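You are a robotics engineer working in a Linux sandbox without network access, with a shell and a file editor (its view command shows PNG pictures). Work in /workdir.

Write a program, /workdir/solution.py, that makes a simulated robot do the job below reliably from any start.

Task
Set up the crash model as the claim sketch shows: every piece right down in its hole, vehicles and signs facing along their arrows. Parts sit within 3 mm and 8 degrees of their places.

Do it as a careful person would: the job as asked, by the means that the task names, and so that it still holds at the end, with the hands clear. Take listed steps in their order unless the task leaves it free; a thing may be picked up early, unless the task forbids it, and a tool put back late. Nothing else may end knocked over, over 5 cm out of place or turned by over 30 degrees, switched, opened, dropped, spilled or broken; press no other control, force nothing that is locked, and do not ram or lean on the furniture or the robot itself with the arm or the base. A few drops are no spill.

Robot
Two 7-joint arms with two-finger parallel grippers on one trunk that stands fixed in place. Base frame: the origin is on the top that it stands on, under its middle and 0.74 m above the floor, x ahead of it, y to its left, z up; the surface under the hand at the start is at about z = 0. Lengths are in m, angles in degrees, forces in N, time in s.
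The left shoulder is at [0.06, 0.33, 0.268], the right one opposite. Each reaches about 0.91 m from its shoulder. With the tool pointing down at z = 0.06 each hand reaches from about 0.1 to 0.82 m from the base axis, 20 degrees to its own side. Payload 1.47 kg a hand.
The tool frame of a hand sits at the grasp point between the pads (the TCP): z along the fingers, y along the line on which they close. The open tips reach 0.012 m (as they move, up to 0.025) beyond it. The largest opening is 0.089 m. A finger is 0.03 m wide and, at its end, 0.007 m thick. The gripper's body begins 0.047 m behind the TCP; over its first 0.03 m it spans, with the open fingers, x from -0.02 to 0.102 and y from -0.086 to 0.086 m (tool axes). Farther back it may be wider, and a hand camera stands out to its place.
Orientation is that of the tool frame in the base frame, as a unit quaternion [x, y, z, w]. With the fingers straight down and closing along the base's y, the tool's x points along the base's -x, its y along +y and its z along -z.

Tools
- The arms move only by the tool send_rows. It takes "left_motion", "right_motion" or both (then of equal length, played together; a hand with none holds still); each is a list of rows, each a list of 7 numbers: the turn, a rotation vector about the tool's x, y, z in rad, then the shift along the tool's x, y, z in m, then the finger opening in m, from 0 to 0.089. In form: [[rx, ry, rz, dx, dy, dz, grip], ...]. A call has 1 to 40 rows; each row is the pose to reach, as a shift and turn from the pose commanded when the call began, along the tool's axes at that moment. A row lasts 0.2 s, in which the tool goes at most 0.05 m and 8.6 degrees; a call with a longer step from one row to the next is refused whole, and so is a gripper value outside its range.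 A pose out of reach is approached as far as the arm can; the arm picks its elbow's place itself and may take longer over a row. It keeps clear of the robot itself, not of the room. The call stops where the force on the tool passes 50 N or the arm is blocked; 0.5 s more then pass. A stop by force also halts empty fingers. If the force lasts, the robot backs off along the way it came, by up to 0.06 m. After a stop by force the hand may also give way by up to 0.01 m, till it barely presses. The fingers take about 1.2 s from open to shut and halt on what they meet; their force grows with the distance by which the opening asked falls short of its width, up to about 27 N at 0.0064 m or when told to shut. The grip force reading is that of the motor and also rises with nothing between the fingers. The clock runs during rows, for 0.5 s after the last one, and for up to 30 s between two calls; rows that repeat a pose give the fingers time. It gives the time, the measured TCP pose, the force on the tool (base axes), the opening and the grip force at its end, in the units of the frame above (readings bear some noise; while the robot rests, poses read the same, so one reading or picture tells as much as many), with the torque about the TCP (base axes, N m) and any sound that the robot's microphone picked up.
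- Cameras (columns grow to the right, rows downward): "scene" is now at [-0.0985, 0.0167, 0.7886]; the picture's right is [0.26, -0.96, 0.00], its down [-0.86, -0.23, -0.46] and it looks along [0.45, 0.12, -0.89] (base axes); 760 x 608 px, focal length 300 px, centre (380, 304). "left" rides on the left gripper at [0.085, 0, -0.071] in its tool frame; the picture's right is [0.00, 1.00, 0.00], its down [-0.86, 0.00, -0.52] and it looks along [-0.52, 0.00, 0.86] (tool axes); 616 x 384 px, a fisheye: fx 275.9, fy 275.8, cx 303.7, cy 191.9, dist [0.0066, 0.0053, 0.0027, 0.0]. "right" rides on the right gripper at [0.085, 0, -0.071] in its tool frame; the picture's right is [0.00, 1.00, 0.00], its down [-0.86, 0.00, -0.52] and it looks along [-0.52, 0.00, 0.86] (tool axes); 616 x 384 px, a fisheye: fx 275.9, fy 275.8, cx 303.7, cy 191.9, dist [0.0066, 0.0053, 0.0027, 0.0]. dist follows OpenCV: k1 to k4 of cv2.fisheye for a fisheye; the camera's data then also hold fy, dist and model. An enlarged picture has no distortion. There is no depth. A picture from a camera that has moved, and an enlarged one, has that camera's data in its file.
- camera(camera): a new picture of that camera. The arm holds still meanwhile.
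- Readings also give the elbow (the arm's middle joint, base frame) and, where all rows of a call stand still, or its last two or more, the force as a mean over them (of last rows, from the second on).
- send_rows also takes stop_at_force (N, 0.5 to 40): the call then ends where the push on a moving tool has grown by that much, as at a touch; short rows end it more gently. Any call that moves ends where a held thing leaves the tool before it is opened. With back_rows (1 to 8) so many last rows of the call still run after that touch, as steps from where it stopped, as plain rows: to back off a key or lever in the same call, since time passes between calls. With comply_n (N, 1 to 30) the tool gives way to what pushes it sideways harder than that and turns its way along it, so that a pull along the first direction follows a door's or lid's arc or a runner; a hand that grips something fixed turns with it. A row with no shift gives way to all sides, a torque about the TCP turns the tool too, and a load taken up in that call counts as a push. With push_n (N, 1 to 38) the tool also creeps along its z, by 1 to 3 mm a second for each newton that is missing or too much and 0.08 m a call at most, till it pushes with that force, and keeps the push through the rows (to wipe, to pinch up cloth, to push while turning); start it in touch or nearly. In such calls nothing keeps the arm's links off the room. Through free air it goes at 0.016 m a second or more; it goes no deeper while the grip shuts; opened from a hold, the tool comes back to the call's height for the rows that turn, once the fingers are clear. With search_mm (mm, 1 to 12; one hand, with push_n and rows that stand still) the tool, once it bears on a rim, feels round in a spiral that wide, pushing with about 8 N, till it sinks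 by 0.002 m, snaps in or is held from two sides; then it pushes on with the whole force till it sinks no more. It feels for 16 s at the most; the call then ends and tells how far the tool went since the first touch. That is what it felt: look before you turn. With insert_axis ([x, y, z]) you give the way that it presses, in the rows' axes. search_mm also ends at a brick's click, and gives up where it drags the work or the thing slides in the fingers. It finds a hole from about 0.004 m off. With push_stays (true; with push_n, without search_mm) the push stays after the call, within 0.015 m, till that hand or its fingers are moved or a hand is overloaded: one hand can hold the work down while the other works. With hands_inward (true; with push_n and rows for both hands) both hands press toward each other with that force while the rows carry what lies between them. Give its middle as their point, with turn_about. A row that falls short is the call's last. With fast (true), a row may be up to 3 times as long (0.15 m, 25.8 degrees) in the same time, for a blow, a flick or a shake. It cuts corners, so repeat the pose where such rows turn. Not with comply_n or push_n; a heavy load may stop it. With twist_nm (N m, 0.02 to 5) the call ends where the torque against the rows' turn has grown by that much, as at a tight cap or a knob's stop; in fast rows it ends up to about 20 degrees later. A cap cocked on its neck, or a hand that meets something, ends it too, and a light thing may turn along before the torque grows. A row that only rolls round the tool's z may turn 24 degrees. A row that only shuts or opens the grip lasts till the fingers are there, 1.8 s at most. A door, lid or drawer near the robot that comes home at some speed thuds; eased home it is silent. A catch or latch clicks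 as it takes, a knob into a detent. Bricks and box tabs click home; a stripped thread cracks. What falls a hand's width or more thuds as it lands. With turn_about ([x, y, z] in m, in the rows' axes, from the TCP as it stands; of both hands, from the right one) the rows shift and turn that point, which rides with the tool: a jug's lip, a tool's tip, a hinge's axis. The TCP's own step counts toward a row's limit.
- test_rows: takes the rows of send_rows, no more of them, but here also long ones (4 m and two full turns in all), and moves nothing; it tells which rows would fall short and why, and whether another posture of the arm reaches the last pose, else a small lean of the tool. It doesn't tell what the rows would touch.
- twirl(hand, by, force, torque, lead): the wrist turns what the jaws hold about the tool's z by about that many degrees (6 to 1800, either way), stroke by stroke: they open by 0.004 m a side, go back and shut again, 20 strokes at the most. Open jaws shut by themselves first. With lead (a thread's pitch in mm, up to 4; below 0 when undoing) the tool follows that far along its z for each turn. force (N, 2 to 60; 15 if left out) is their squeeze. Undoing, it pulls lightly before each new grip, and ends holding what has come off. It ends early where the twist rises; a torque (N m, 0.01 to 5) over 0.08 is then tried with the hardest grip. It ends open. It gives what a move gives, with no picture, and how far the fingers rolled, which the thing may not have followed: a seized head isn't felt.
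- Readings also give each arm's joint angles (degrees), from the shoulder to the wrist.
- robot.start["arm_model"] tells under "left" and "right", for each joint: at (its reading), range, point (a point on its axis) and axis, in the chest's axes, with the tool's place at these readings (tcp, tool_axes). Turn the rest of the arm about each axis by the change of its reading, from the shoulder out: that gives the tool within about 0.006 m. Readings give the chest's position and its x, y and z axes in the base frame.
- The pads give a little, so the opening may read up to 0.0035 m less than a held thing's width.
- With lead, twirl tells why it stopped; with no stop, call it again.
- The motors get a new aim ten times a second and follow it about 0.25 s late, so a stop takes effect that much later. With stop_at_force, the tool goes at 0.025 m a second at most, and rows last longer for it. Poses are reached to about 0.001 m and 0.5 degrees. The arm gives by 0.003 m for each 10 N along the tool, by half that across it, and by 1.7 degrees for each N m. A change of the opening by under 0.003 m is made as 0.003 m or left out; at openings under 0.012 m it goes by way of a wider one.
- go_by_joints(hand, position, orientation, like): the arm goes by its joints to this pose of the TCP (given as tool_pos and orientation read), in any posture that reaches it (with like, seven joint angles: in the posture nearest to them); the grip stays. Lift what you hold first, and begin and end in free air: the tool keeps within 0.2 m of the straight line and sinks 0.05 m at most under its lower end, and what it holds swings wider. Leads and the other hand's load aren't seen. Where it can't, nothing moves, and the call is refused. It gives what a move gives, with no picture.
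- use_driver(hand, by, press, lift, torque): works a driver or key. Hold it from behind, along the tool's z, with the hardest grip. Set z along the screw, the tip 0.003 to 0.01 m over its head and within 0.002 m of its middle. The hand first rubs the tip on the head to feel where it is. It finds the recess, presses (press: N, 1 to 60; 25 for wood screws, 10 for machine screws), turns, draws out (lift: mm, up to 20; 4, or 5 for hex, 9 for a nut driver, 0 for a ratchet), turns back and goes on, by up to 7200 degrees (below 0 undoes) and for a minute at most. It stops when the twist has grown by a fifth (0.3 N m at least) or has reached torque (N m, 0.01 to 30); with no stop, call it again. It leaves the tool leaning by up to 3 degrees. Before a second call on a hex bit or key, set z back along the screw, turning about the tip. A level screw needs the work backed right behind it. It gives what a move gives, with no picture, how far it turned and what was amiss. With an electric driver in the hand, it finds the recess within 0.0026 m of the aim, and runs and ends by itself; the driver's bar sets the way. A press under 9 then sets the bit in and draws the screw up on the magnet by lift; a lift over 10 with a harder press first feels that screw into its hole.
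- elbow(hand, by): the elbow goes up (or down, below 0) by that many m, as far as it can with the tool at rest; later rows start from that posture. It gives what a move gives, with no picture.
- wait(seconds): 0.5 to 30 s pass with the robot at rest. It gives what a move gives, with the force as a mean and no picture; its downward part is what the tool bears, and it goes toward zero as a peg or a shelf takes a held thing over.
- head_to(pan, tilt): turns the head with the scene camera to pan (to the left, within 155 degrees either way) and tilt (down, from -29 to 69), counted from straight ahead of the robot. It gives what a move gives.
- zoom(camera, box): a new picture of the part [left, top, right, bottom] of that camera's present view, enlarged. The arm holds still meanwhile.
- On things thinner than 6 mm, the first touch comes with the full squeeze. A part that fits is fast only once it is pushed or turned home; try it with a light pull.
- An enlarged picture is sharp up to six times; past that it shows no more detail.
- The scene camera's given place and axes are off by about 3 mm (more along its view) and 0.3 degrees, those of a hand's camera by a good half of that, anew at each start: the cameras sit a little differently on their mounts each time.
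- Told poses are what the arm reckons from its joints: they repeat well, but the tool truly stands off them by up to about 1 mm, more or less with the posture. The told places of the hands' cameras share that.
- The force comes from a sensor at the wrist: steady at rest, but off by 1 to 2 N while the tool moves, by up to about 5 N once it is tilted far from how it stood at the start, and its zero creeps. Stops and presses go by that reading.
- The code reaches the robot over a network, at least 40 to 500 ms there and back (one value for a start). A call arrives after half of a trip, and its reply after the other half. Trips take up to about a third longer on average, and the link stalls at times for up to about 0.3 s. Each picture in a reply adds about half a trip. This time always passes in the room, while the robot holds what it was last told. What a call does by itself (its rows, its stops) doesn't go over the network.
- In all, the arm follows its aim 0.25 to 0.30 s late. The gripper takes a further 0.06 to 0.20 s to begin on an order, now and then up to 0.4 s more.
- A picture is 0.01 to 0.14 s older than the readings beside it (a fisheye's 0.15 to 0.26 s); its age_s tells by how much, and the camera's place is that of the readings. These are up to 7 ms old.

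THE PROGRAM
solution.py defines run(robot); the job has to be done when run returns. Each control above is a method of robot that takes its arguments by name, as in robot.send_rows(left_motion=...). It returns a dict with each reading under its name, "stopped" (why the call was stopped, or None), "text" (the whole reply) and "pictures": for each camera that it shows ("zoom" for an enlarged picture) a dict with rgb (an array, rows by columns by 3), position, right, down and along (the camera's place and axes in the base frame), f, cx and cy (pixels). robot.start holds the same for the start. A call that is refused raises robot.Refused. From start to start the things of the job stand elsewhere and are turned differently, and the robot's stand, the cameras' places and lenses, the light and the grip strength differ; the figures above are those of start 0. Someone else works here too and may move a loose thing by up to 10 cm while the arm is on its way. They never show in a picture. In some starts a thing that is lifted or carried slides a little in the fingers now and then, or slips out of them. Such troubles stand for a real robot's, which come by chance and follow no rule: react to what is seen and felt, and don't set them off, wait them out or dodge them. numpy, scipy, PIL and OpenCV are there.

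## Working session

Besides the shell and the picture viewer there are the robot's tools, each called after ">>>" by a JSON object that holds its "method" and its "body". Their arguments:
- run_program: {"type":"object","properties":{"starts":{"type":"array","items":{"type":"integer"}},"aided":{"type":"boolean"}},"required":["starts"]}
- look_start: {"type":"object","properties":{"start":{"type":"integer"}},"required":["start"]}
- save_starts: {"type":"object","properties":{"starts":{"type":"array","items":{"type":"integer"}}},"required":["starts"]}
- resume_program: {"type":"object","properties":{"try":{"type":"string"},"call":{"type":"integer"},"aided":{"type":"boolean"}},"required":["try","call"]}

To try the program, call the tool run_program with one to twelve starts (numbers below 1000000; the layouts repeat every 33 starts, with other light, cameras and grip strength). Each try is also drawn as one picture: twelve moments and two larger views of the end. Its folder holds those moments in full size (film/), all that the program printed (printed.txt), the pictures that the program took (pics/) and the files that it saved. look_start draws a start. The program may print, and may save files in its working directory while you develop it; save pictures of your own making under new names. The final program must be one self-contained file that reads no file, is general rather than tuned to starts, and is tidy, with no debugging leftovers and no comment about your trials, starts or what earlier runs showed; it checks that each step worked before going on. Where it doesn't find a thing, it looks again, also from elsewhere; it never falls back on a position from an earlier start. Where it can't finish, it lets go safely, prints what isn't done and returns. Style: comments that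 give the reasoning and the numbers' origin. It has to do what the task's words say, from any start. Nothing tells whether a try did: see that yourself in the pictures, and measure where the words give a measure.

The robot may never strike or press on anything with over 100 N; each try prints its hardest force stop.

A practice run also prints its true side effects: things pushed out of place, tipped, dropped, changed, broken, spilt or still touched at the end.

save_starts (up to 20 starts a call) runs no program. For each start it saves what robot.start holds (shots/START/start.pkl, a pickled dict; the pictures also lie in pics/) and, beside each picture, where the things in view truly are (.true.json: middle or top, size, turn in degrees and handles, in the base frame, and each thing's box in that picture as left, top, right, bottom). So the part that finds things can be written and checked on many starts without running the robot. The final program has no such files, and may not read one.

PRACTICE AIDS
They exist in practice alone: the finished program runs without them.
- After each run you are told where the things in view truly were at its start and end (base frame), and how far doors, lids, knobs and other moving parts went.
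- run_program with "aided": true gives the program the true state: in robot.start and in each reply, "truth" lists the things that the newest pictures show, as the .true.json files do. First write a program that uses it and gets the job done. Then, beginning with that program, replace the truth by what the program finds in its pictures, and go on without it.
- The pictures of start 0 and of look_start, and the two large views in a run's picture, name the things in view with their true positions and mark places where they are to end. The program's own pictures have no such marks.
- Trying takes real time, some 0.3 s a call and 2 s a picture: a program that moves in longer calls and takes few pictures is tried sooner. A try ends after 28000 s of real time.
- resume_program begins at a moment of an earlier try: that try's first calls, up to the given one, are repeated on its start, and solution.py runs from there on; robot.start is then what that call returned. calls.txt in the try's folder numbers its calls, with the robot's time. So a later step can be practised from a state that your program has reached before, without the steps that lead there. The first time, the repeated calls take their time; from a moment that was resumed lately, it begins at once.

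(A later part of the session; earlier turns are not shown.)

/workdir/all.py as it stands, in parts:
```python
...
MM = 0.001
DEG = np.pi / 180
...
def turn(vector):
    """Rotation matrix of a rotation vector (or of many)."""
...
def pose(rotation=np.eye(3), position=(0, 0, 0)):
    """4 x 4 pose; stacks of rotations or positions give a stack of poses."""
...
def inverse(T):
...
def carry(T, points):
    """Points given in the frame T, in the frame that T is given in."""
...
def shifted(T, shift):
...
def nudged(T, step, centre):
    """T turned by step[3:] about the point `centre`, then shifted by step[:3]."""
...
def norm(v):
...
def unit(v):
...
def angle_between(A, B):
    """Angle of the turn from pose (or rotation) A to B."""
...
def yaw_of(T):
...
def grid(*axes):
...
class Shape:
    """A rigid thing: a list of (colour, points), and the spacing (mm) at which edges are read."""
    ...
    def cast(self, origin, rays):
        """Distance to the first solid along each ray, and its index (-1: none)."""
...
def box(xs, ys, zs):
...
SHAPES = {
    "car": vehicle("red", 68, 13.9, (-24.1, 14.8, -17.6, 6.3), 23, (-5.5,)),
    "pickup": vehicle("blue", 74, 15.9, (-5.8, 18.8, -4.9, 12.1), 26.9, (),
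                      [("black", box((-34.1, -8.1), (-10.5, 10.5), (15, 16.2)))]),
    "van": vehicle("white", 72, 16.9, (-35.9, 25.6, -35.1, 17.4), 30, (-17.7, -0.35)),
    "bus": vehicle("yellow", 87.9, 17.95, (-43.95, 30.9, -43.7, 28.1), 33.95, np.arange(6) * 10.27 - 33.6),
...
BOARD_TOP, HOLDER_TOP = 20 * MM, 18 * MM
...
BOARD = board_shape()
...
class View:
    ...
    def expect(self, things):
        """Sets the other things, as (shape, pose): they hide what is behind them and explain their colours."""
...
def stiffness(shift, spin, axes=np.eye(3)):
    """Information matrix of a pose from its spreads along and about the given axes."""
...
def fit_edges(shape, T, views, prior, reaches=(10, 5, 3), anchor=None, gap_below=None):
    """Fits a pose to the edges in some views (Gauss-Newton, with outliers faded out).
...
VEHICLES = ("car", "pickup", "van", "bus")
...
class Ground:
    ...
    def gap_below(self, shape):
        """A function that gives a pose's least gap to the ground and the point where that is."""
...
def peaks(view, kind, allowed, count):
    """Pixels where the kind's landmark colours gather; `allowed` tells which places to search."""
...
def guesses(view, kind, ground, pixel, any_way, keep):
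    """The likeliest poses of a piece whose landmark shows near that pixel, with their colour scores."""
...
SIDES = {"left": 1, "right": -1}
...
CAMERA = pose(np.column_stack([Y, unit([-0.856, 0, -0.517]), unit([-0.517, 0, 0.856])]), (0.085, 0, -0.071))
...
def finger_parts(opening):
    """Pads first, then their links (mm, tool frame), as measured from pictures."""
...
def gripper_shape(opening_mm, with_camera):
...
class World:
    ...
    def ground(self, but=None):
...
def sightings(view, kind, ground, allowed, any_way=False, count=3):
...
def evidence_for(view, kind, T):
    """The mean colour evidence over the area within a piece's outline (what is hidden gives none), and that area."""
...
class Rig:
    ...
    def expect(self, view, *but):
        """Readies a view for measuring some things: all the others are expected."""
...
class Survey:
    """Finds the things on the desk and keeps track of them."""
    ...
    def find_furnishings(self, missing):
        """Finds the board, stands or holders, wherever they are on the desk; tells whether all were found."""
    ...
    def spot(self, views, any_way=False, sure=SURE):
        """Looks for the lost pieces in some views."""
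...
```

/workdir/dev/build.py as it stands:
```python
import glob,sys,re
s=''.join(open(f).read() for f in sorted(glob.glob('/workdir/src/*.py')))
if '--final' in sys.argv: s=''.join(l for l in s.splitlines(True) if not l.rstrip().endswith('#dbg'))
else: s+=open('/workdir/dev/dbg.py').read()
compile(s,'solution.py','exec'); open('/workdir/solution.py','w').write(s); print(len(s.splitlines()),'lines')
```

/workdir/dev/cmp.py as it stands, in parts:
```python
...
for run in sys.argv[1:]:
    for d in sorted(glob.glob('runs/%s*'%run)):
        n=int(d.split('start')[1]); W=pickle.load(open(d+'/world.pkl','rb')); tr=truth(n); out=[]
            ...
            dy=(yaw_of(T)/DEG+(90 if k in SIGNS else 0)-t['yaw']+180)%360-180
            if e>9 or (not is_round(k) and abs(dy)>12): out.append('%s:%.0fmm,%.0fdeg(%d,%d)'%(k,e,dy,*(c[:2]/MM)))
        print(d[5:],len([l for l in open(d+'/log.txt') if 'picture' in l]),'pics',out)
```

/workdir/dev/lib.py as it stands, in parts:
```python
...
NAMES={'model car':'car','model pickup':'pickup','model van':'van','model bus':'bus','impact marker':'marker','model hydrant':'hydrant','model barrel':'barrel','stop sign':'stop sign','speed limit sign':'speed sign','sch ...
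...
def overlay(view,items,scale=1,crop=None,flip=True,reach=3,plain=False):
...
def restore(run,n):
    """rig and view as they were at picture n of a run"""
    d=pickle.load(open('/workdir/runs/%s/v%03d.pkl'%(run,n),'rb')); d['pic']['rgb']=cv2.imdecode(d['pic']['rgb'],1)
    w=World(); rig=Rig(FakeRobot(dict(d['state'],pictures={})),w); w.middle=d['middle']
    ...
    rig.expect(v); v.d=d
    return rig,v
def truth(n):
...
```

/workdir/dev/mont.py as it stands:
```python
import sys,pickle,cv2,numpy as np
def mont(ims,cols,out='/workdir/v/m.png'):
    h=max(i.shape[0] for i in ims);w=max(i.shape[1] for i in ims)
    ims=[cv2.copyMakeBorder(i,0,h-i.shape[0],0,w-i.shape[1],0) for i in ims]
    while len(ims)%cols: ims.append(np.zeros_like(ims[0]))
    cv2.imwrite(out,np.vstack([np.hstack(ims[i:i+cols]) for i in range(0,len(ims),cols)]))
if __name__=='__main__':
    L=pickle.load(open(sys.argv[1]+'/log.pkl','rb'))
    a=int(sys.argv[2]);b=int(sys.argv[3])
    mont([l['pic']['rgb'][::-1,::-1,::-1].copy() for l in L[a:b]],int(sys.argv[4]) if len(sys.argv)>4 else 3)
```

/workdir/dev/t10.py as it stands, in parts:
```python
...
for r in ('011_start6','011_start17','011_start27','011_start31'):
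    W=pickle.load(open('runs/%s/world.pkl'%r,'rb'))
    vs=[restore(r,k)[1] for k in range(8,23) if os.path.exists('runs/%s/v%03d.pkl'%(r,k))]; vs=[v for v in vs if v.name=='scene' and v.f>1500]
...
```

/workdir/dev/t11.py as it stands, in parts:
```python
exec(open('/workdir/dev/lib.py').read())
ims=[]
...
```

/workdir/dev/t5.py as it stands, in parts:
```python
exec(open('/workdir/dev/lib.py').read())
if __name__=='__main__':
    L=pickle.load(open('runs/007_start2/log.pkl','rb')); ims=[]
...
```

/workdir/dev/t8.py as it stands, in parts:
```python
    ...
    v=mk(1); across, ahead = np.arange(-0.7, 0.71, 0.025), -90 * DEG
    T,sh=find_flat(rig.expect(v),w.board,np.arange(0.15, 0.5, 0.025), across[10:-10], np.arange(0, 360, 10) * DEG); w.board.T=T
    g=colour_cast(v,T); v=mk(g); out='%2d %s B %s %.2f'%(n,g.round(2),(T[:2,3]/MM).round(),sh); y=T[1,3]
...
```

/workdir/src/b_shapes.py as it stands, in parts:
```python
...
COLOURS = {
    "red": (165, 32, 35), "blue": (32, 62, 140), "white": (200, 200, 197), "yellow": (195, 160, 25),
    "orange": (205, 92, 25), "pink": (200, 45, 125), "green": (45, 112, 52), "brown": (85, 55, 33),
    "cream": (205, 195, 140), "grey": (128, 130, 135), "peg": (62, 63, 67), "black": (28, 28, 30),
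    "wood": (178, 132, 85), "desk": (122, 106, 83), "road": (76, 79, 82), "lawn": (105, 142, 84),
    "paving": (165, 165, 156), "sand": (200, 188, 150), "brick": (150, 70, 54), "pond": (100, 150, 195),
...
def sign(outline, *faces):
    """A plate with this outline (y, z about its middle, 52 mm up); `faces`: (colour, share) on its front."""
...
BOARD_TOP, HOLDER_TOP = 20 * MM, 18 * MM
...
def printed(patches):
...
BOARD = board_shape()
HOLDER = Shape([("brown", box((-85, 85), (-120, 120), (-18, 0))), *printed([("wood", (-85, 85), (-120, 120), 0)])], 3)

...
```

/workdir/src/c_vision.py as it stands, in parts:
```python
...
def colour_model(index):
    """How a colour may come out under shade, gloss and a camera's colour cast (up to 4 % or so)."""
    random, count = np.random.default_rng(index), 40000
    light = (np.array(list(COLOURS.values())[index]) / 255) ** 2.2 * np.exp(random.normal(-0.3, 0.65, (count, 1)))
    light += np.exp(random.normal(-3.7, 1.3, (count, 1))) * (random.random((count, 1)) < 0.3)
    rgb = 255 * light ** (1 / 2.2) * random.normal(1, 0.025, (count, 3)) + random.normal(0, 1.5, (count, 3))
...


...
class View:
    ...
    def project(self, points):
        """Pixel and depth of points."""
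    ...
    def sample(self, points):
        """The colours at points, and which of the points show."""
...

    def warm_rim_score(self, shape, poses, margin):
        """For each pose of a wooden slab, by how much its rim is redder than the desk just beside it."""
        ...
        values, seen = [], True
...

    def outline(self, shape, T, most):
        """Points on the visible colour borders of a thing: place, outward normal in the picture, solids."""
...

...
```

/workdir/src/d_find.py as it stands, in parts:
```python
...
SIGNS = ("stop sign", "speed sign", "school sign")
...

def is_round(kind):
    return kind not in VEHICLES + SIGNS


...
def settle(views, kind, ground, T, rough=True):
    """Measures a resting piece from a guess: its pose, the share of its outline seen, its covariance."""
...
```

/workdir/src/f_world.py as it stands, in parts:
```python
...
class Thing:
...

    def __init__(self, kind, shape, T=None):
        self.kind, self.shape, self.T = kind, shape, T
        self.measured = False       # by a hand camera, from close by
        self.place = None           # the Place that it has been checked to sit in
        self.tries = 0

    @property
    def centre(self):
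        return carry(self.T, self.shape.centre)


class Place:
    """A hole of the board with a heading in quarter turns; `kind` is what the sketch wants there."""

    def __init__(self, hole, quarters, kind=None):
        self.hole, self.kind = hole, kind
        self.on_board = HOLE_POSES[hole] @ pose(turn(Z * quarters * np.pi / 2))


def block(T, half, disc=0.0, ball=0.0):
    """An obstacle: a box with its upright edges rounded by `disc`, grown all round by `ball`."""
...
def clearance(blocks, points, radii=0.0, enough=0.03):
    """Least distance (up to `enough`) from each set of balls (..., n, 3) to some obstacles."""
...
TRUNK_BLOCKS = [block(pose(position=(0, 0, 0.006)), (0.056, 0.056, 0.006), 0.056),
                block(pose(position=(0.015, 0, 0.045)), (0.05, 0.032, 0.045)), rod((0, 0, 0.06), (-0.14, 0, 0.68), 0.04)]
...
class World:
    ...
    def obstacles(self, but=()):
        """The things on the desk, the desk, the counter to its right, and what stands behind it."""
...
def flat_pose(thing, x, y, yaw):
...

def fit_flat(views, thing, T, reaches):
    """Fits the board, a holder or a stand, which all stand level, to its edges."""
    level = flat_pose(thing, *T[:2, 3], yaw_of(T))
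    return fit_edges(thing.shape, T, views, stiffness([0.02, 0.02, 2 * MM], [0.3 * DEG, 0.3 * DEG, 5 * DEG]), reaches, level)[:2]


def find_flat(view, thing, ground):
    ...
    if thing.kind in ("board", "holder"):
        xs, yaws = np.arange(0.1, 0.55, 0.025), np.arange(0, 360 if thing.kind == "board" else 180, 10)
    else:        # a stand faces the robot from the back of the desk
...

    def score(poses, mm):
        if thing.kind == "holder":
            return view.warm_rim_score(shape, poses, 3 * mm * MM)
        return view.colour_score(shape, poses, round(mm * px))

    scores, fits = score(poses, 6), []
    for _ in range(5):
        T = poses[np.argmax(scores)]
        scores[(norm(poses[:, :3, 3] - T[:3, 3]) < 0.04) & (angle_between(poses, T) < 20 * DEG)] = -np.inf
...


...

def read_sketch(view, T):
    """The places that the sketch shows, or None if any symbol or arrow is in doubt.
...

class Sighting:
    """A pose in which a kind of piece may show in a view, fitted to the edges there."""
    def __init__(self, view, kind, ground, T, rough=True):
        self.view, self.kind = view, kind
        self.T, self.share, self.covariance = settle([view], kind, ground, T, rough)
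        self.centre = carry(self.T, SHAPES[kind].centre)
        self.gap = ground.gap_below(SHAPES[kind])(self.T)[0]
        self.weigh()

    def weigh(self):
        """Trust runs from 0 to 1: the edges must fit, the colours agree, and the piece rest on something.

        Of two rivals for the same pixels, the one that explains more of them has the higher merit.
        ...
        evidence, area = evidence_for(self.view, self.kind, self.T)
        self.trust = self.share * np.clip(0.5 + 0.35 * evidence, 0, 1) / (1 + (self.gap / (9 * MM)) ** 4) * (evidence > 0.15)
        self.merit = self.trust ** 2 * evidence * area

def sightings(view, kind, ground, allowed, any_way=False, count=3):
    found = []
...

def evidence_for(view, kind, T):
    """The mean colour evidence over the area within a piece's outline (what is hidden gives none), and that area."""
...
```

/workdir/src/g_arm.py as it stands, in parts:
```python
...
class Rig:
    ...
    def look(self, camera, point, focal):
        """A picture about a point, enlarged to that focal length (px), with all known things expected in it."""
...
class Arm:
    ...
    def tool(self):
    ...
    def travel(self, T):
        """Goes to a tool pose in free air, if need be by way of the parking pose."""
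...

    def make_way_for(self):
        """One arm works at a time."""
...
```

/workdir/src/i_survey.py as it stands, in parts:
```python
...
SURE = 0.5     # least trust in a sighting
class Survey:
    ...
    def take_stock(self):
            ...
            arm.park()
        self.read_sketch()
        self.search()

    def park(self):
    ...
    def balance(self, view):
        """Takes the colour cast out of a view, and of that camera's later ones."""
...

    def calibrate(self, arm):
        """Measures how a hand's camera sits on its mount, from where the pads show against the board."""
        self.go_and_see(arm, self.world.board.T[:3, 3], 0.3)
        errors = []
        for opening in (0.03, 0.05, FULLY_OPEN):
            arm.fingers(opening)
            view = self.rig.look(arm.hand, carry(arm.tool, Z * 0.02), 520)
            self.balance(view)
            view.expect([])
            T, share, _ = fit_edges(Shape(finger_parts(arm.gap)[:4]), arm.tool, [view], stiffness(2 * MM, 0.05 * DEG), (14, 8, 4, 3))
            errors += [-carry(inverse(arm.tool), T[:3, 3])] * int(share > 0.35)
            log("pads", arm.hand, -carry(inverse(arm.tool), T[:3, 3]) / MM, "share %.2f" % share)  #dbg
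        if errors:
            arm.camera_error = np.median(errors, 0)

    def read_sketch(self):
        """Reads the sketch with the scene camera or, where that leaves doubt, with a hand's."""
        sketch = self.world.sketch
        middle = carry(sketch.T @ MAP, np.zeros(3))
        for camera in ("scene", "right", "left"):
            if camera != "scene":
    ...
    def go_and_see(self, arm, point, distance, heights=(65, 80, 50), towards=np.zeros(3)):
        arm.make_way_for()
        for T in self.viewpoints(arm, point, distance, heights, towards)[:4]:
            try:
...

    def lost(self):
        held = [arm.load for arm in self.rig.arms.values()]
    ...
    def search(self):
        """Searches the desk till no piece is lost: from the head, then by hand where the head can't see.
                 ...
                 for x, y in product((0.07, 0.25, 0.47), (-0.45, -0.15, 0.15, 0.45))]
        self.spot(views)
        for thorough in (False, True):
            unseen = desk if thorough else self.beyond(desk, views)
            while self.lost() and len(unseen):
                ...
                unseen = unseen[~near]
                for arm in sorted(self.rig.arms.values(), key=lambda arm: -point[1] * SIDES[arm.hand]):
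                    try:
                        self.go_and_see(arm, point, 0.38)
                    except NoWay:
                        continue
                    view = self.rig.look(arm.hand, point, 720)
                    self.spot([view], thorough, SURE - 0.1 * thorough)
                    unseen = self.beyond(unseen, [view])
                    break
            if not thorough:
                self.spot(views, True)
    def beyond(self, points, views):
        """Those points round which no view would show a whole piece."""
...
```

View /workdir/v/m.png

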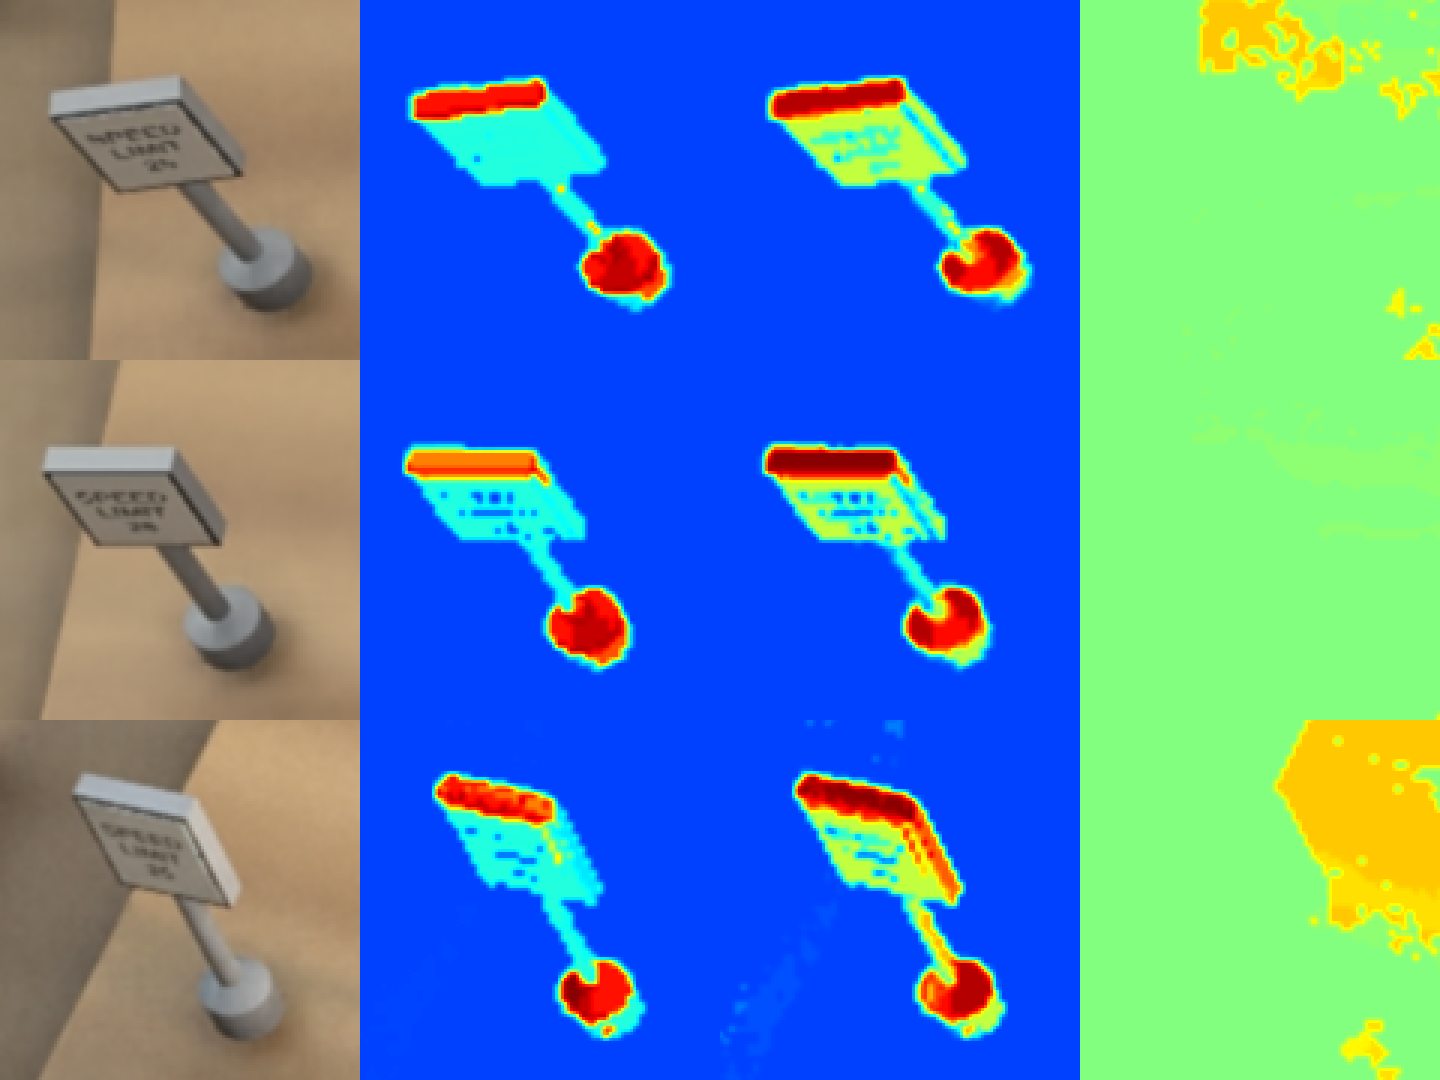

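```bash
cd /workdir && python - <<'EOF'
s=open('src/c_vision.py').read()
s=s.replace('''    """How a colour may come out under shade, gloss and a camera's colour cast (up to 4 % or so)."""
    random, count = np.random.default_rng(index), 40000
    light = (np.array(list(COLOURS.values())[index]) / 255) ** 2.2 * np.exp(random.normal(-0.3, 0.65, (count, 1)))
''','''    """How a colour may come out under shade, gloss and what is left of a camera's colour cast."""
    random, count = np.random.default_rng(index), 40000
    shade = random.normal(-0.3, 0.65, (count, 1))
    bounce = np.clip(-shade, 0, 1.3) * random.uniform(-0.4, 1.4, (count, 1)).clip(0)        # the desk lights shaded faces warmly
    light = (np.array(list(COLOURS.values())[index]) / 255) ** 2.2 * np.exp(shade + bounce * [0.17, 0, -0.24])
''')
a=s.index("    def warm_rim_score"); b=s.index("    def outline(")
s=s[:a]+'''    def holder_score(self, poses, margin):
        """For each pose of a holder, by how much its rim is redder than the desk beside it, and its holes darker."""
        def read(picture, points):
            pixels, depths = self.project(carry(poses, points))
            column, row = np.moveaxis(np.clip(pixels, 0, self.size - 1).astype(int), -1, 0)
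            return np.where(self.shows(pixels, depths), picture[row, column], np.nan)

        along = np.linspace(-0.8, 0.8, 9)
        outward = np.repeat([X, -X, Y, -Y], len(along), 0)
        rim = (outward + np.cross(Z, outward) * np.tile(along, 4)[:, None]) * HOLDER.corners.max(0) * (1, 1, 0)
        log_rgb, px = np.log(self.rgb + 12), self.f / np.median(self.project(poses[:, :3, 3])[1])
        warmth = cv2.GaussianBlur(log_rgb[..., 0] - log_rgb[..., 2], (0, 0), 1.5)
        step = read(warmth, rim - margin * outward) - read(warmth, rim + margin * outward - Z * HOLDER_TOP)
        spots = cv2.morphologyEx(log_rgb[..., 0], cv2.MORPH_BLACKHAT, np.ones((int(14 * MM * px) | 1,) * 2))
        spots = cv2.dilate(spots, np.ones((int(1.3 * margin * px) | 1,) * 2))
        # Wood and desk differ by about 0.2 in warmth. A step of twice that is something else.
        return (np.nansum(0.2 - np.abs(np.clip(step, -0.1, 0.4) - 0.2), 1)
                + np.nansum(np.clip(read(spots, HOLDER_HOLES * MM), 0, 0.7), 1))

'''+s[b:]
open('src/c_vision.py','w').write(s)

s=open('src/b_shapes.py').read()
s=s.replace('"wood": (178, 132, 85)','"wood": (184, 143, 98)')
s=s.replace('''HOLDER = Shape([("brown", box((-85, 85), (-120, 120), (-18, 0))), *printed([("wood", (-85, 85), (-120, 120), 0)])], 3)''',
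'''# The holes that both holders have.
HOLDER_HOLES = np.array([(3, 95, 0), (-52, 35, 0), (57.5, 35, 0), (5, -25, 0), (57.5, -25, 0), (30, -85, 0)])
HOLDER = Shape([("brown", box((-85, 85), (-120, 120), (-18, 0))), *printed([("wood", (-85, 85), (-120, 120), 0)]),
                *printed([("brown", (x - 4.7, x + 4.7), (y - 4.7, y + 4.7), 1) for x, y, _ in HOLDER_HOLES])], 3)''')
open('src/b_shapes.py','w').write(s)

s=open('src/f_world.py').read()
s=s.replace('''np.arange(0, 360 if thing.kind == "board" else 180, 10)''','''np.arange(0, 360, 10)''')
s=s.replace("view.warm_rim_score(shape, poses, 3 * mm * MM)","view.holder_score(poses, 3 * mm * MM)")
s=s.replace("    for _ in range(5):\n        T = poses[np.argmax(scores)]","    for _ in range(6):\n        T = poses[np.argmax(scores)]")
s=s.replace('''        self.T, self.share, self.covariance = settle([view], kind, ground, T, rough)
''','''        self.T, self.share, self.covariance = settle([view], kind, ground, T, rough)
        self.plain = kind not in SIGNS        # whether the view leaves no doubt which way it faces
        if kind in SIGNS:
            front = printed_side(view, self.T)
            self.plain = front != 0
            if front < 0:
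                self.T, self.share, self.covariance = settle([view], kind, ground, self.T @ HALF_TURN, False)
''')
s=s.replace('''class Sighting:''','''def printed_side(view, T):
    """1 if a sign's lettering is where this pose has it, -1 if it is on the other side, 0 if that doesn't show."""
    towards = unit(carry(inverse(T), view.origin) - Z * 52 * MM)[0]
    face = grid((2.6 * np.sign(towards),), np.arange(-7, 7.1, 0.5), np.arange(48, 56.1, 0.5)) * MM
    colours, shows = view.sample(carry(T, face))
    if abs(towards) < 0.25 or shows.mean() < 0.9:
        return 0
    brightness, plane = np.log(colours[:, 1] + 12), np.column_stack([face[:, 1:], np.ones(len(face))])
    rough = np.std(brightness - plane @ np.linalg.lstsq(plane, brightness, rcond=None)[0])
    view.rough = rough  #dbg
    return int(np.sign(towards)) * (int(rough > 0.06) - int(rough < 0.035))        # grain alone gives about 0.015


class Sighting:''')
open('src/f_world.py','w').write(s)
s=open('src/d_find.py').read()
s=s.replace('''def is_round(kind):''','''HALF_TURN = pose(turn(Z * np.pi))


def is_round(kind):''')
open('src/d_find.py','w').write(s)
EOF
cat > dev/t12.py <<'EOF'
exec(open('/workdir/dev/lib.py').read())
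# offline: furnishings from picture 1, pieces from the scene tiles
def report(w,n):
    tr=truth(n); out=[]
    for p in w.pieces:
        k=p.kind
        if p.T is None: out.append('%s:LOST'%k); continue
        c=p.centre; ts=[t for t in tr if NAMES.get(t['name'])==k]
        if not ts: out.append('%s:?'%k); continue
        t=min(ts,key=lambda t:norm(c-t['centre'])); e=norm(c-t['centre'])/MM
        dy=(yaw_of(p.T)/DEG+(90 if k in SIGNS else 0)-t['yaw']+180)%360-180
        if e>11 or (not is_round(k) and abs(dy)>12): out.append('%s:%.0fmm,%.0fdeg(%d,%d)'%(k,e,dy,*(c[:2]/MM)))
    return out
if __name__=='__main__':
  log=lambda *a:None
  for d in sorted(sum([glob.glob('runs/%s*'%a) for a in sys.argv[1:]],[])):
    r=d[5:]; n=int(r.split('start')[1]); t0=time.time()
    rig,v=restore(r,1); w=rig.world; sv=Survey(rig); sv.wide_views=lambda:[v]
    ok=sv.find_furnishings([w.board,w.sketch,w.leaflet,*w.holders]); w.middle=w.board.T[1,3]
    vs=[restore(r,k)[1] for k in range(2,26) if os.path.exists('runs/%s/v%03d.pkl'%(r,k))]; vs=[x for x in vs if x.name=='scene' and x.f>1500][:12]
    sv.spot(vs)
    print(r,ok,[(h.T is not None and ((h.T[:2,3]/MM).round(),round(yaw_of(h.T)/DEG))) for h in w.holders],report(w,n),'%.0fs'%(time.time()-t0))
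EOF
python dev/t12.py 011
```

```text
011_start17 False [(array([381., 173.]), -92), False] ['pickup:LOST', 'van:LOST', 'school sign:LOST'] 21s
011_start26 True [(array([ 335., -234.]), -92), (array([345., 438.]), -90)] ['car:LOST', 'van:5mm,180deg(69,-100)', 'bus:5mm,-177deg(85,223)', 'school sign:4mm,-137deg(387,-372)'] 21s
011_start27 True [(array([ 334., -291.]), -89), (array([340., 322.]), -86)] ['car:248mm,-61deg(406,280)', 'pickup:LOST', 'van:LOST', 'hydrant:LOST', 'stop sign:LOST'] 23s
011_start31 True [(array([282., 286.]), -90), (array([ 291., -323.]), -88)] ['bus:LOST', 'barrel:LOST', 'tree:40mm,-103deg(311,-494)'] 27s
011_start6 True [(array([ 339., -197.]), -90), (array([324., 411.]), -90)] ['bus:LOST', 'barrel:LOST', 'school sign:LOST', 'tree:LOST'] 24s
```

```bash
cd /workdir && cat > dev/t13.py <<'EOF'
exec(open('/workdir/dev/lib.py').read())
# usage: t13.py run:kind:x:y ...   best sightings near a place in the scene tiles
ims=[]
for a in sys.argv[1:]:
    r,kind,x,y=a.split(':'); P=np.array([float(x),float(y),25])*MM; W=pickle.load(open('runs/%s/world.pkl'%r,'rb')); S=[]
    for k in range(8,26):
        if not os.path.exists('runs/%s/v%03d.pkl'%(r,k)): continue
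        rig,v=restore(r,k); c=v.project(P)[0]
        if v.name=='scene' and v.f>1500 and (c>0).all() and (c<v.size).all():
            for p in rig.world.pieces: p.T=None
            rig.expect(v); S+=sightings(v,kind,rig.world.ground(),lambda p:norm(p[:,:2]-P[:2])<0.06)
    S.sort(key=lambda s:-s.merit); U=[]
    for s in S:
        if all(angle_between(s.T,u.T)>0.3 or u.view is not s.view for u in U): U.append(s)
    for s in (U+[None]*3)[:3]:
        if s is None: ims.append(np.zeros((300,300,3),np.uint8)); continue
        im=overlay(s.view,[(SHAPES[kind],s.T)],3,300,False); cv2.putText(im,'s%.2f t%.2f e%.1f m%.0f'%(s.share,s.trust,evidence_for(s.view,kind,s.T)[0],s.merit*1e6),(3,15),0,0.55,(0,0,0),2); ims.append(im)
mont(ims,6)
EOF
python dev/t13.py 011_start27:car:400:275 011_start31:tree:290:-475 011_start26:van:70:-105 011_start26:bus:83:223 "011_start26:school sign:389:-376" "011_start6:school sign:325:-341"
```

```text
(no output)
```

View /workdir/v/m.png

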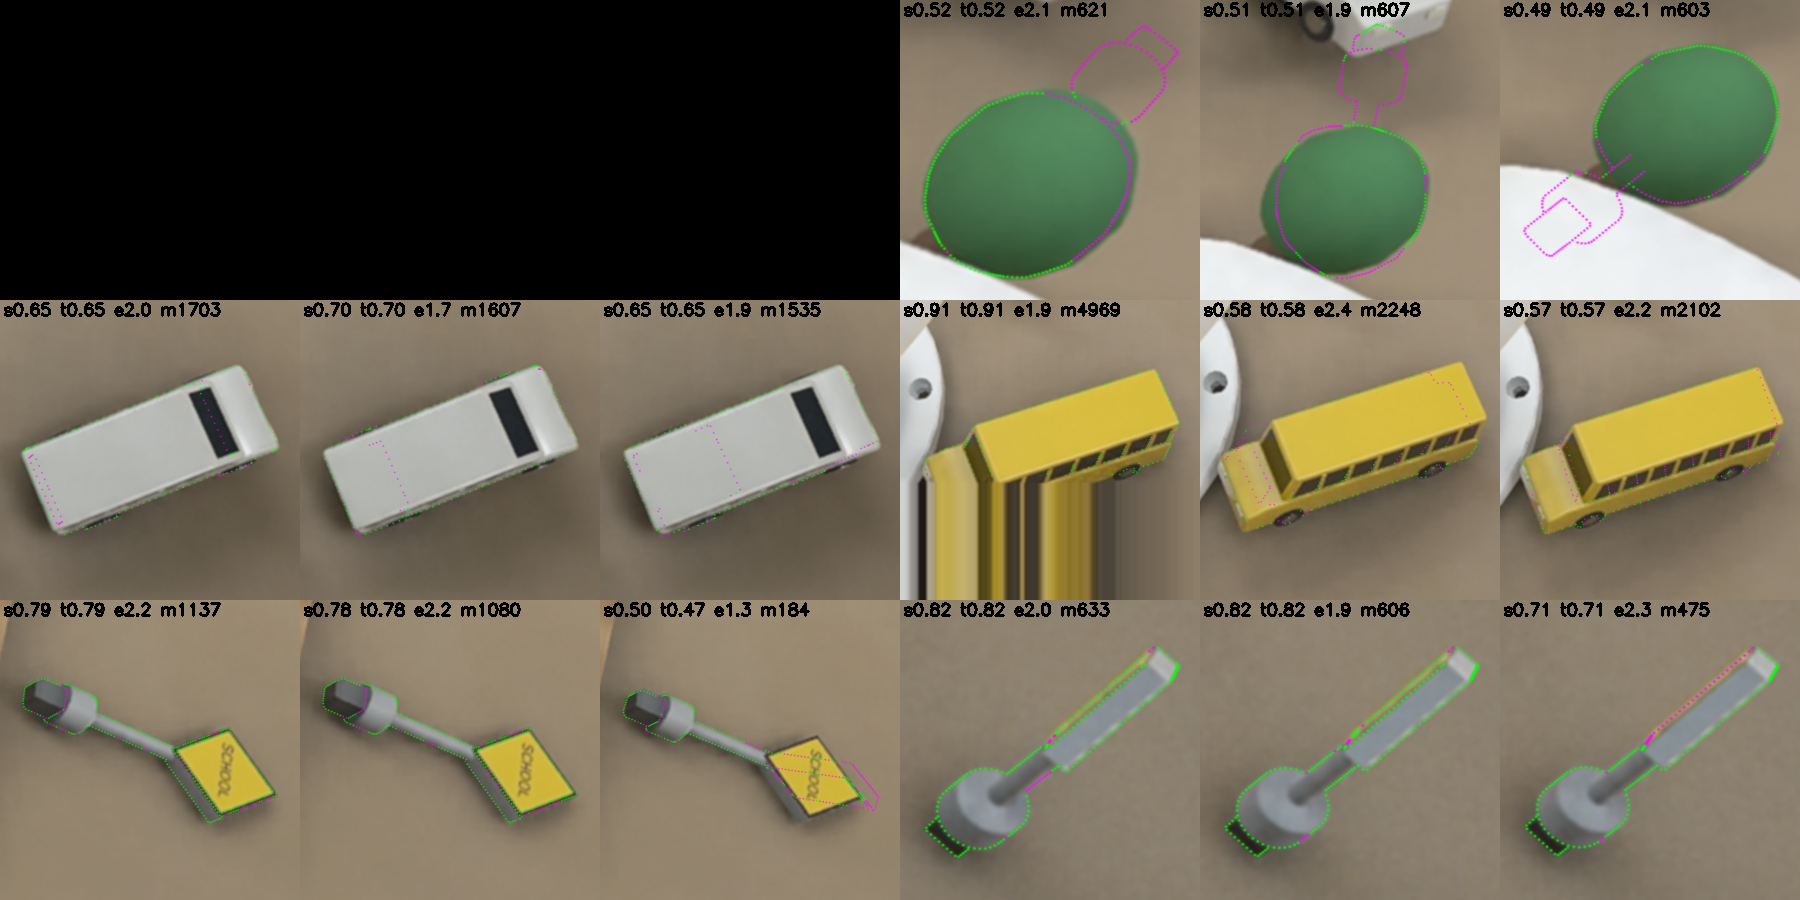

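```bash
cd /workdir && python - <<'EOF'
s=open('src/f_world.py').read()
a=s.index("def sightings("); b=s.index("def evidence_for")
s=s[:a]+'''def with_rivals(sighting, ground):
    """A sighting and, for a vehicle, the half-turned poses that have much the same outline."""
    kind, rivals = sighting.kind, []
    if kind in VEHICLES and sighting.trust > 0.25:
        for axis in sighting.T[:3, :3].T:
            T = nudged(sighting.T, np.concatenate([0 * axis, np.pi * axis]), sighting.centre)
            rivals.append(Sighting(sighting.view, kind, ground, shifted(T, -Z * ground.gap_below(SHAPES[kind])(T)[0])))
    return [sighting, *rivals]


def sightings(view, kind, ground, allowed, any_way=False, count=3):
    found = []
    for pixel in peaks(view, kind, allowed, count):
        options = guesses(view, kind, ground, pixel, any_way, 5 if any_way else 4)
        fitted = [Sighting(view, kind, ground, T) for T, score in options
                  if score > 0.5 * options[0][1] and evidence_for(view, kind, T)[0] > 0.25]
        if fitted:
            found += with_rivals(max(fitted, key=lambda sighting: sighting.merit), ground) + fitted
    return [sighting for sighting in found if allowed(sighting.centre[None])[0]]


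'''+s[b:]
s=s.replace("np.clip(0.5 + 0.35 * evidence, 0, 1) / (1 + (self.gap / (9 * MM)) ** 4) * (evidence > 0.15)","np.clip(0.2 + 0.7 * evidence, 0, 1) / (1 + (self.gap / (9 * MM)) ** 4)")
s=s.replace('''        self.measured = False       # by a hand camera, from close by
''','''        self.measured = False       # by a hand camera, from close by, leaving no doubt of kind and heading
''')
open('src/f_world.py','w').write(s)

s=open('src/i_survey.py').read()
a=s.index("    def calibrate("); b=s.index("    def read_sketch")
s=s[:a]+'''    def calibrate(self, arm):
        """Measures how a hand's camera sits on its mount.

        Where the pads show gives that across the line of sight, the board's known height along it.
        """
        board = self.world.board
        self.go_and_see(arm, board.T[:3, 3], 0.3)
        view = self.rig.look(arm.hand, carry(arm.tool, Z * 0.02), 520)
        T, board_share, _ = fit_edges(BOARD, board.T, [self.rig.expect(view, board)], stiffness(0.01, 2 * DEG), (16, 8, 4, 3))
        self.balance(view)
        view.expect([])
        pads, share, _ = fit_edges(Shape(finger_parts(arm.gap)[:4]), arm.tool, [view], stiffness(2 * MM, 0.05 * DEG), (14, 8, 4, 3))
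        if min(share, board_share) > 0.4:
            error, sight = arm.tool[:3, 3] - pads[:3, 3], carry(arm.tool, Z * 0.005) - view.origin
            error += sight * (BOARD_TOP - T[2, 3] - error[2]) / sight[2]
            arm.camera_error = arm.tool[:3, :3].T @ error
            board.T = flat_pose(board, *(T[:3, 3] + error)[:2], yaw_of(T))
        log("pads", arm.hand, arm.camera_error / MM, "shares %.2f %.2f" % (share, board_share), board.T[:3, 3] / MM)  #dbg

'''+s[b:]
s=s.replace('''        self.read_sketch()
        self.search()
''','''        self.read_sketch()
        self.complete()
''')
s=s.replace('''        self.spot(views)
        for thorough''','''        self.spot(views)
        self.spot(views)        # with most things explained, the faint ones stand out
        for thorough''')
s=s.replace('''                for arm in sorted(self.rig.arms.values(), key=lambda arm: -point[1] * SIDES[arm.hand]):
                    try:
                        self.go_and_see(arm, point, 0.38)
                    except NoWay:
                        continue
                    view = self.rig.look(arm.hand, point, 720)
                    self.spot([view], thorough, SURE - 0.1 * thorough)
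                    unseen = self.beyond(unseen, [view])
                    break
''','''                arm = self.send_a_camera(point, 0.38)
                if arm:
                    view = self.rig.look(arm.hand, point, 720)
                    self.spot([view], thorough, SURE - 0.1 * thorough)
                    unseen = self.beyond(unseen, [view])
''')
s=s.replace('''    def lost(self):''','''    def send_a_camera(self, point, distance, **wishes):
        """Brings the handier arm's camera to see a point; gives that arm, or None."""
        for arm in sorted(self.rig.arms.values(), key=lambda arm: -point[1] * SIDES[arm.hand] - 0.1 * arm.other.parked):
            try:
                self.go_and_see(arm, point, distance, **wishes)
                return arm
            except NoWay:
                continue
        return None

    def lost(self):''')
s+='''
    def examine(self, piece, view, reach=0.045):
        """Measures a piece in a close view, against the poses and kinds that it could be taken for.

        Tells whether it is there, within `reach` of where it was thought to be.
        """
        ground, centre = self.world.ground(), piece.centre
        self.rig.expect(view, piece)
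        kinds = SIGNS if piece.kind in SIGNS and not piece.measured else [piece.kind]
        found = [rival for kind in kinds for rival in with_rivals(Sighting(view, kind, ground, piece.T), ground)]
        if not piece.measured or found[0].trust < 0.75:
            for kind in kinds:
                found += sightings(view, kind, ground, lambda points: norm((points - centre)[:, :2]) < reach, True, 2)
        best = max(found, key=lambda sighting: sighting.merit)
        if piece.measured and found[0].merit > 0.85 * best.merit:        # a near tie is no reason to doubt what was seen before
            best = found[0]
        log("  examined", piece.kind, "as", best.kind, "%.2f" % best.trust, (best.centre / MM).round(1), "moved %.1f" % (norm(best.centre - centre) / MM), "up %.2f gap %.1f" % (best.T[2, 2], best.gap / MM), "plain" if best.plain else "")  #dbg
        if best.kind != piece.kind or best.trust < SURE:
            return False
        rivals = [other.merit for other in found if other.kind != best.kind or norm(other.T[:3, 2] - best.T[:3, 2]) > 0.6
                  or (not is_round(best.kind) and angle_between(other.T, best.T) > 0.6)]
        log("    rival %.2f" % (max(rivals, default=0) / best.merit))  #dbg
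        same = piece.measured and norm(best.centre - centre) < 6 * MM and best is found[0]
        piece.T, piece.measured = best.T, same or (best.plain and max(rivals, default=0) < 0.8 * best.merit)
        return True

    def close_up(self, arm, piece):
        """A picture that the piece half fills, or as near to that as the camera allows."""
        distance = norm(piece.centre - carry(arm.tool, CAMERA[:3, 3]))
        return self.rig.look(arm.hand, piece.centre, min(1600, 308 * distance / (piece.shape.radius + 0.03)))

    def in_sight(self, arm, piece):
        """Whether a hand's camera, where it is, has a good view of a piece."""
        camera = arm.tool @ CAMERA
        sight = piece.centre - camera[:3, 3]
        way = camera[:3, 3] + sight * np.linspace(0, 1, 40)[:, None]
        fingers = gripper_shape(round(arm.gap / MM), False)
        rays = (carry(piece.T, piece.shape.corners) - camera[:3, 3]) @ arm.tool[:3, :3]
        return (norm(sight) < 0.36 and unit(sight) @ camera[:3, 2] > np.cos(30 * DEG)
                and clearance(self.world.obstacles([piece]) + TRUNK_BLOCKS, way[:-4]) > 0.01
                and not np.isfinite(fingers.cast(CAMERA[:3, 3], rays)[0]).any())

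    def confirm(self, piece, attempt):
        """Looks closely at a piece, each attempt from another side, and at what else is in doubt there."""
        side = np.zeros(3) if attempt == 0 else turn(Z * attempt * 110 * DEG) @ X
        if piece.kind in SIGNS and piece.T[2, 2] > 0.7:        # a sign that stands is best seen from before or behind
            side += 0.7 * piece.T[:3, 0] * np.sign(piece.T[0, 0] * -1)
        arm = self.send_a_camera(piece.centre, 0.25, heights=(55, 70, 45), towards=side)
        for other in self.world.pieces if arm else []:
            if other.T is not None and not other.measured and (other is piece or self.in_sight(arm, other)):
                view = self.close_up(arm, other)
                self.refit_slabs(view)
                if not self.examine(other, view) and other is piece:
                    self.mirages.append((piece.kind, piece.centre))
                    piece.T = None
                    self.spot([view], True)

    def refit_slabs(self, view):
        """Corrects the holders by what shows of them in a close view."""
        for holder in self.world.holders:
            if holder.T is not None and len(self.rig.expect(view, holder).outline(HOLDER, holder.T, 100)[0]) > 25:
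                T, share = fit_flat([view], holder, holder.T, (24, 12, 5, 3), 4 * MM)
                log("    holder moved", ((T - holder.T)[:3, 3] / MM).round(1), "share %.2f" % share)  #dbg
                if share > 0.55:
                    holder.T = flat_pose(holder, *T[:2, 3], yaw_of(T))

    def complete(self):
        """Searches and looks till every piece is known for sure, or three rounds are spent."""
        for attempt in range(3):
            if self.lost():
                self.search()
            for piece in sorted(self.world.pieces, key=lambda piece: 0 if piece.T is None else -piece.centre[1]):
                if piece.T is not None and not piece.measured:
                    self.confirm(piece, attempt)
'''
open('src/i_survey.py','w').write(s)

s=open('src/f_world.py').read()
s=s.replace('''def fit_flat(views, thing, T, reaches):''','''def fit_flat(views, thing, T, reaches, doubt=0.02):''')
s=s.replace('''    return fit_edges(thing.shape, T, views, stiffness([0.02, 0.02, 2 * MM], [0.3 * DEG, 0.3 * DEG, 5 * DEG]), reaches, level)[:2]''',
'''    prior = stiffness([doubt, doubt, doubt / 10], [0.3 * DEG, 0.3 * DEG, doubt / 0.25])
    return fit_edges(thing.shape, T, views, prior, reaches, level)[:2]''')
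open('src/f_world.py','w').write(s)

s=open('src/g_arm.py').read()
a=s.index("    def make_way_for(self):")
s=s[:a]+'''    @property
    def parking_pose(self):
        """High up and to its own side, where it hides little and is out of the other arm's way."""
        side = SIDES[self.hand]
        return pose(turn(Z * side * 45 * DEG) @ np.diag([1, -1, -1]), (0.27, 0.54 * side, 0.46))

    @property
    def parked(self):
        return norm(self.tool[:3, 3] - self.parking_pose[:3, 3]) < 0.02

    def park(self):
        if not self.parked:
            self.travel(self.parking_pose)
'''
open('src/g_arm.py','w').write(s)
s=open('src/i_survey.py').read()
s=s.replace("        arm.make_way_for()\n","        arm.other.park()\n")
open('src/i_survey.py','w').write(s)
EOF
python dev/build.py; python dev/t12.py 011
```

```text
1742 lines
011_start17 False [(array([381., 173.]), -92), False] ['pickup:LOST', 'van:LOST', 'school sign:LOST'] 23s
011_start26 True [(array([ 335., -234.]), -92), (array([345., 438.]), -90)] ['car:LOST', 'bus:5mm,-177deg(85,223)', 'school sign:4mm,-137deg(387,-372)'] 24s
011_start27 True [(array([ 334., -291.]), -89), (array([340., 322.]), -86)] ['car:LOST', 'pickup:LOST', 'van:LOST', 'hydrant:LOST'] 26s
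011_start31 True [(array([282., 286.]), -90), (array([ 291., -323.]), -88)] ['bus:LOST', 'barrel:LOST', 'tree:40mm,-103deg(311,-494)'] 29s
011_start6 True [(array([ 339., -197.]), -90), (array([324., 411.]), -90)] ['bus:LOST', 'barrel:LOST', 'school sign:126mm,-29deg(294,-459)', 'tree:LOST'] 25s
```

```bash
cd /workdir && sed -i 's/def sightings(view, kind, ground, allowed, any_way=False, count=3)/def sightings(view, kind, ground, allowed, any_way=False, count=4)/' src/f_world.py && python dev/build.py
```

```text
1742 lines
```

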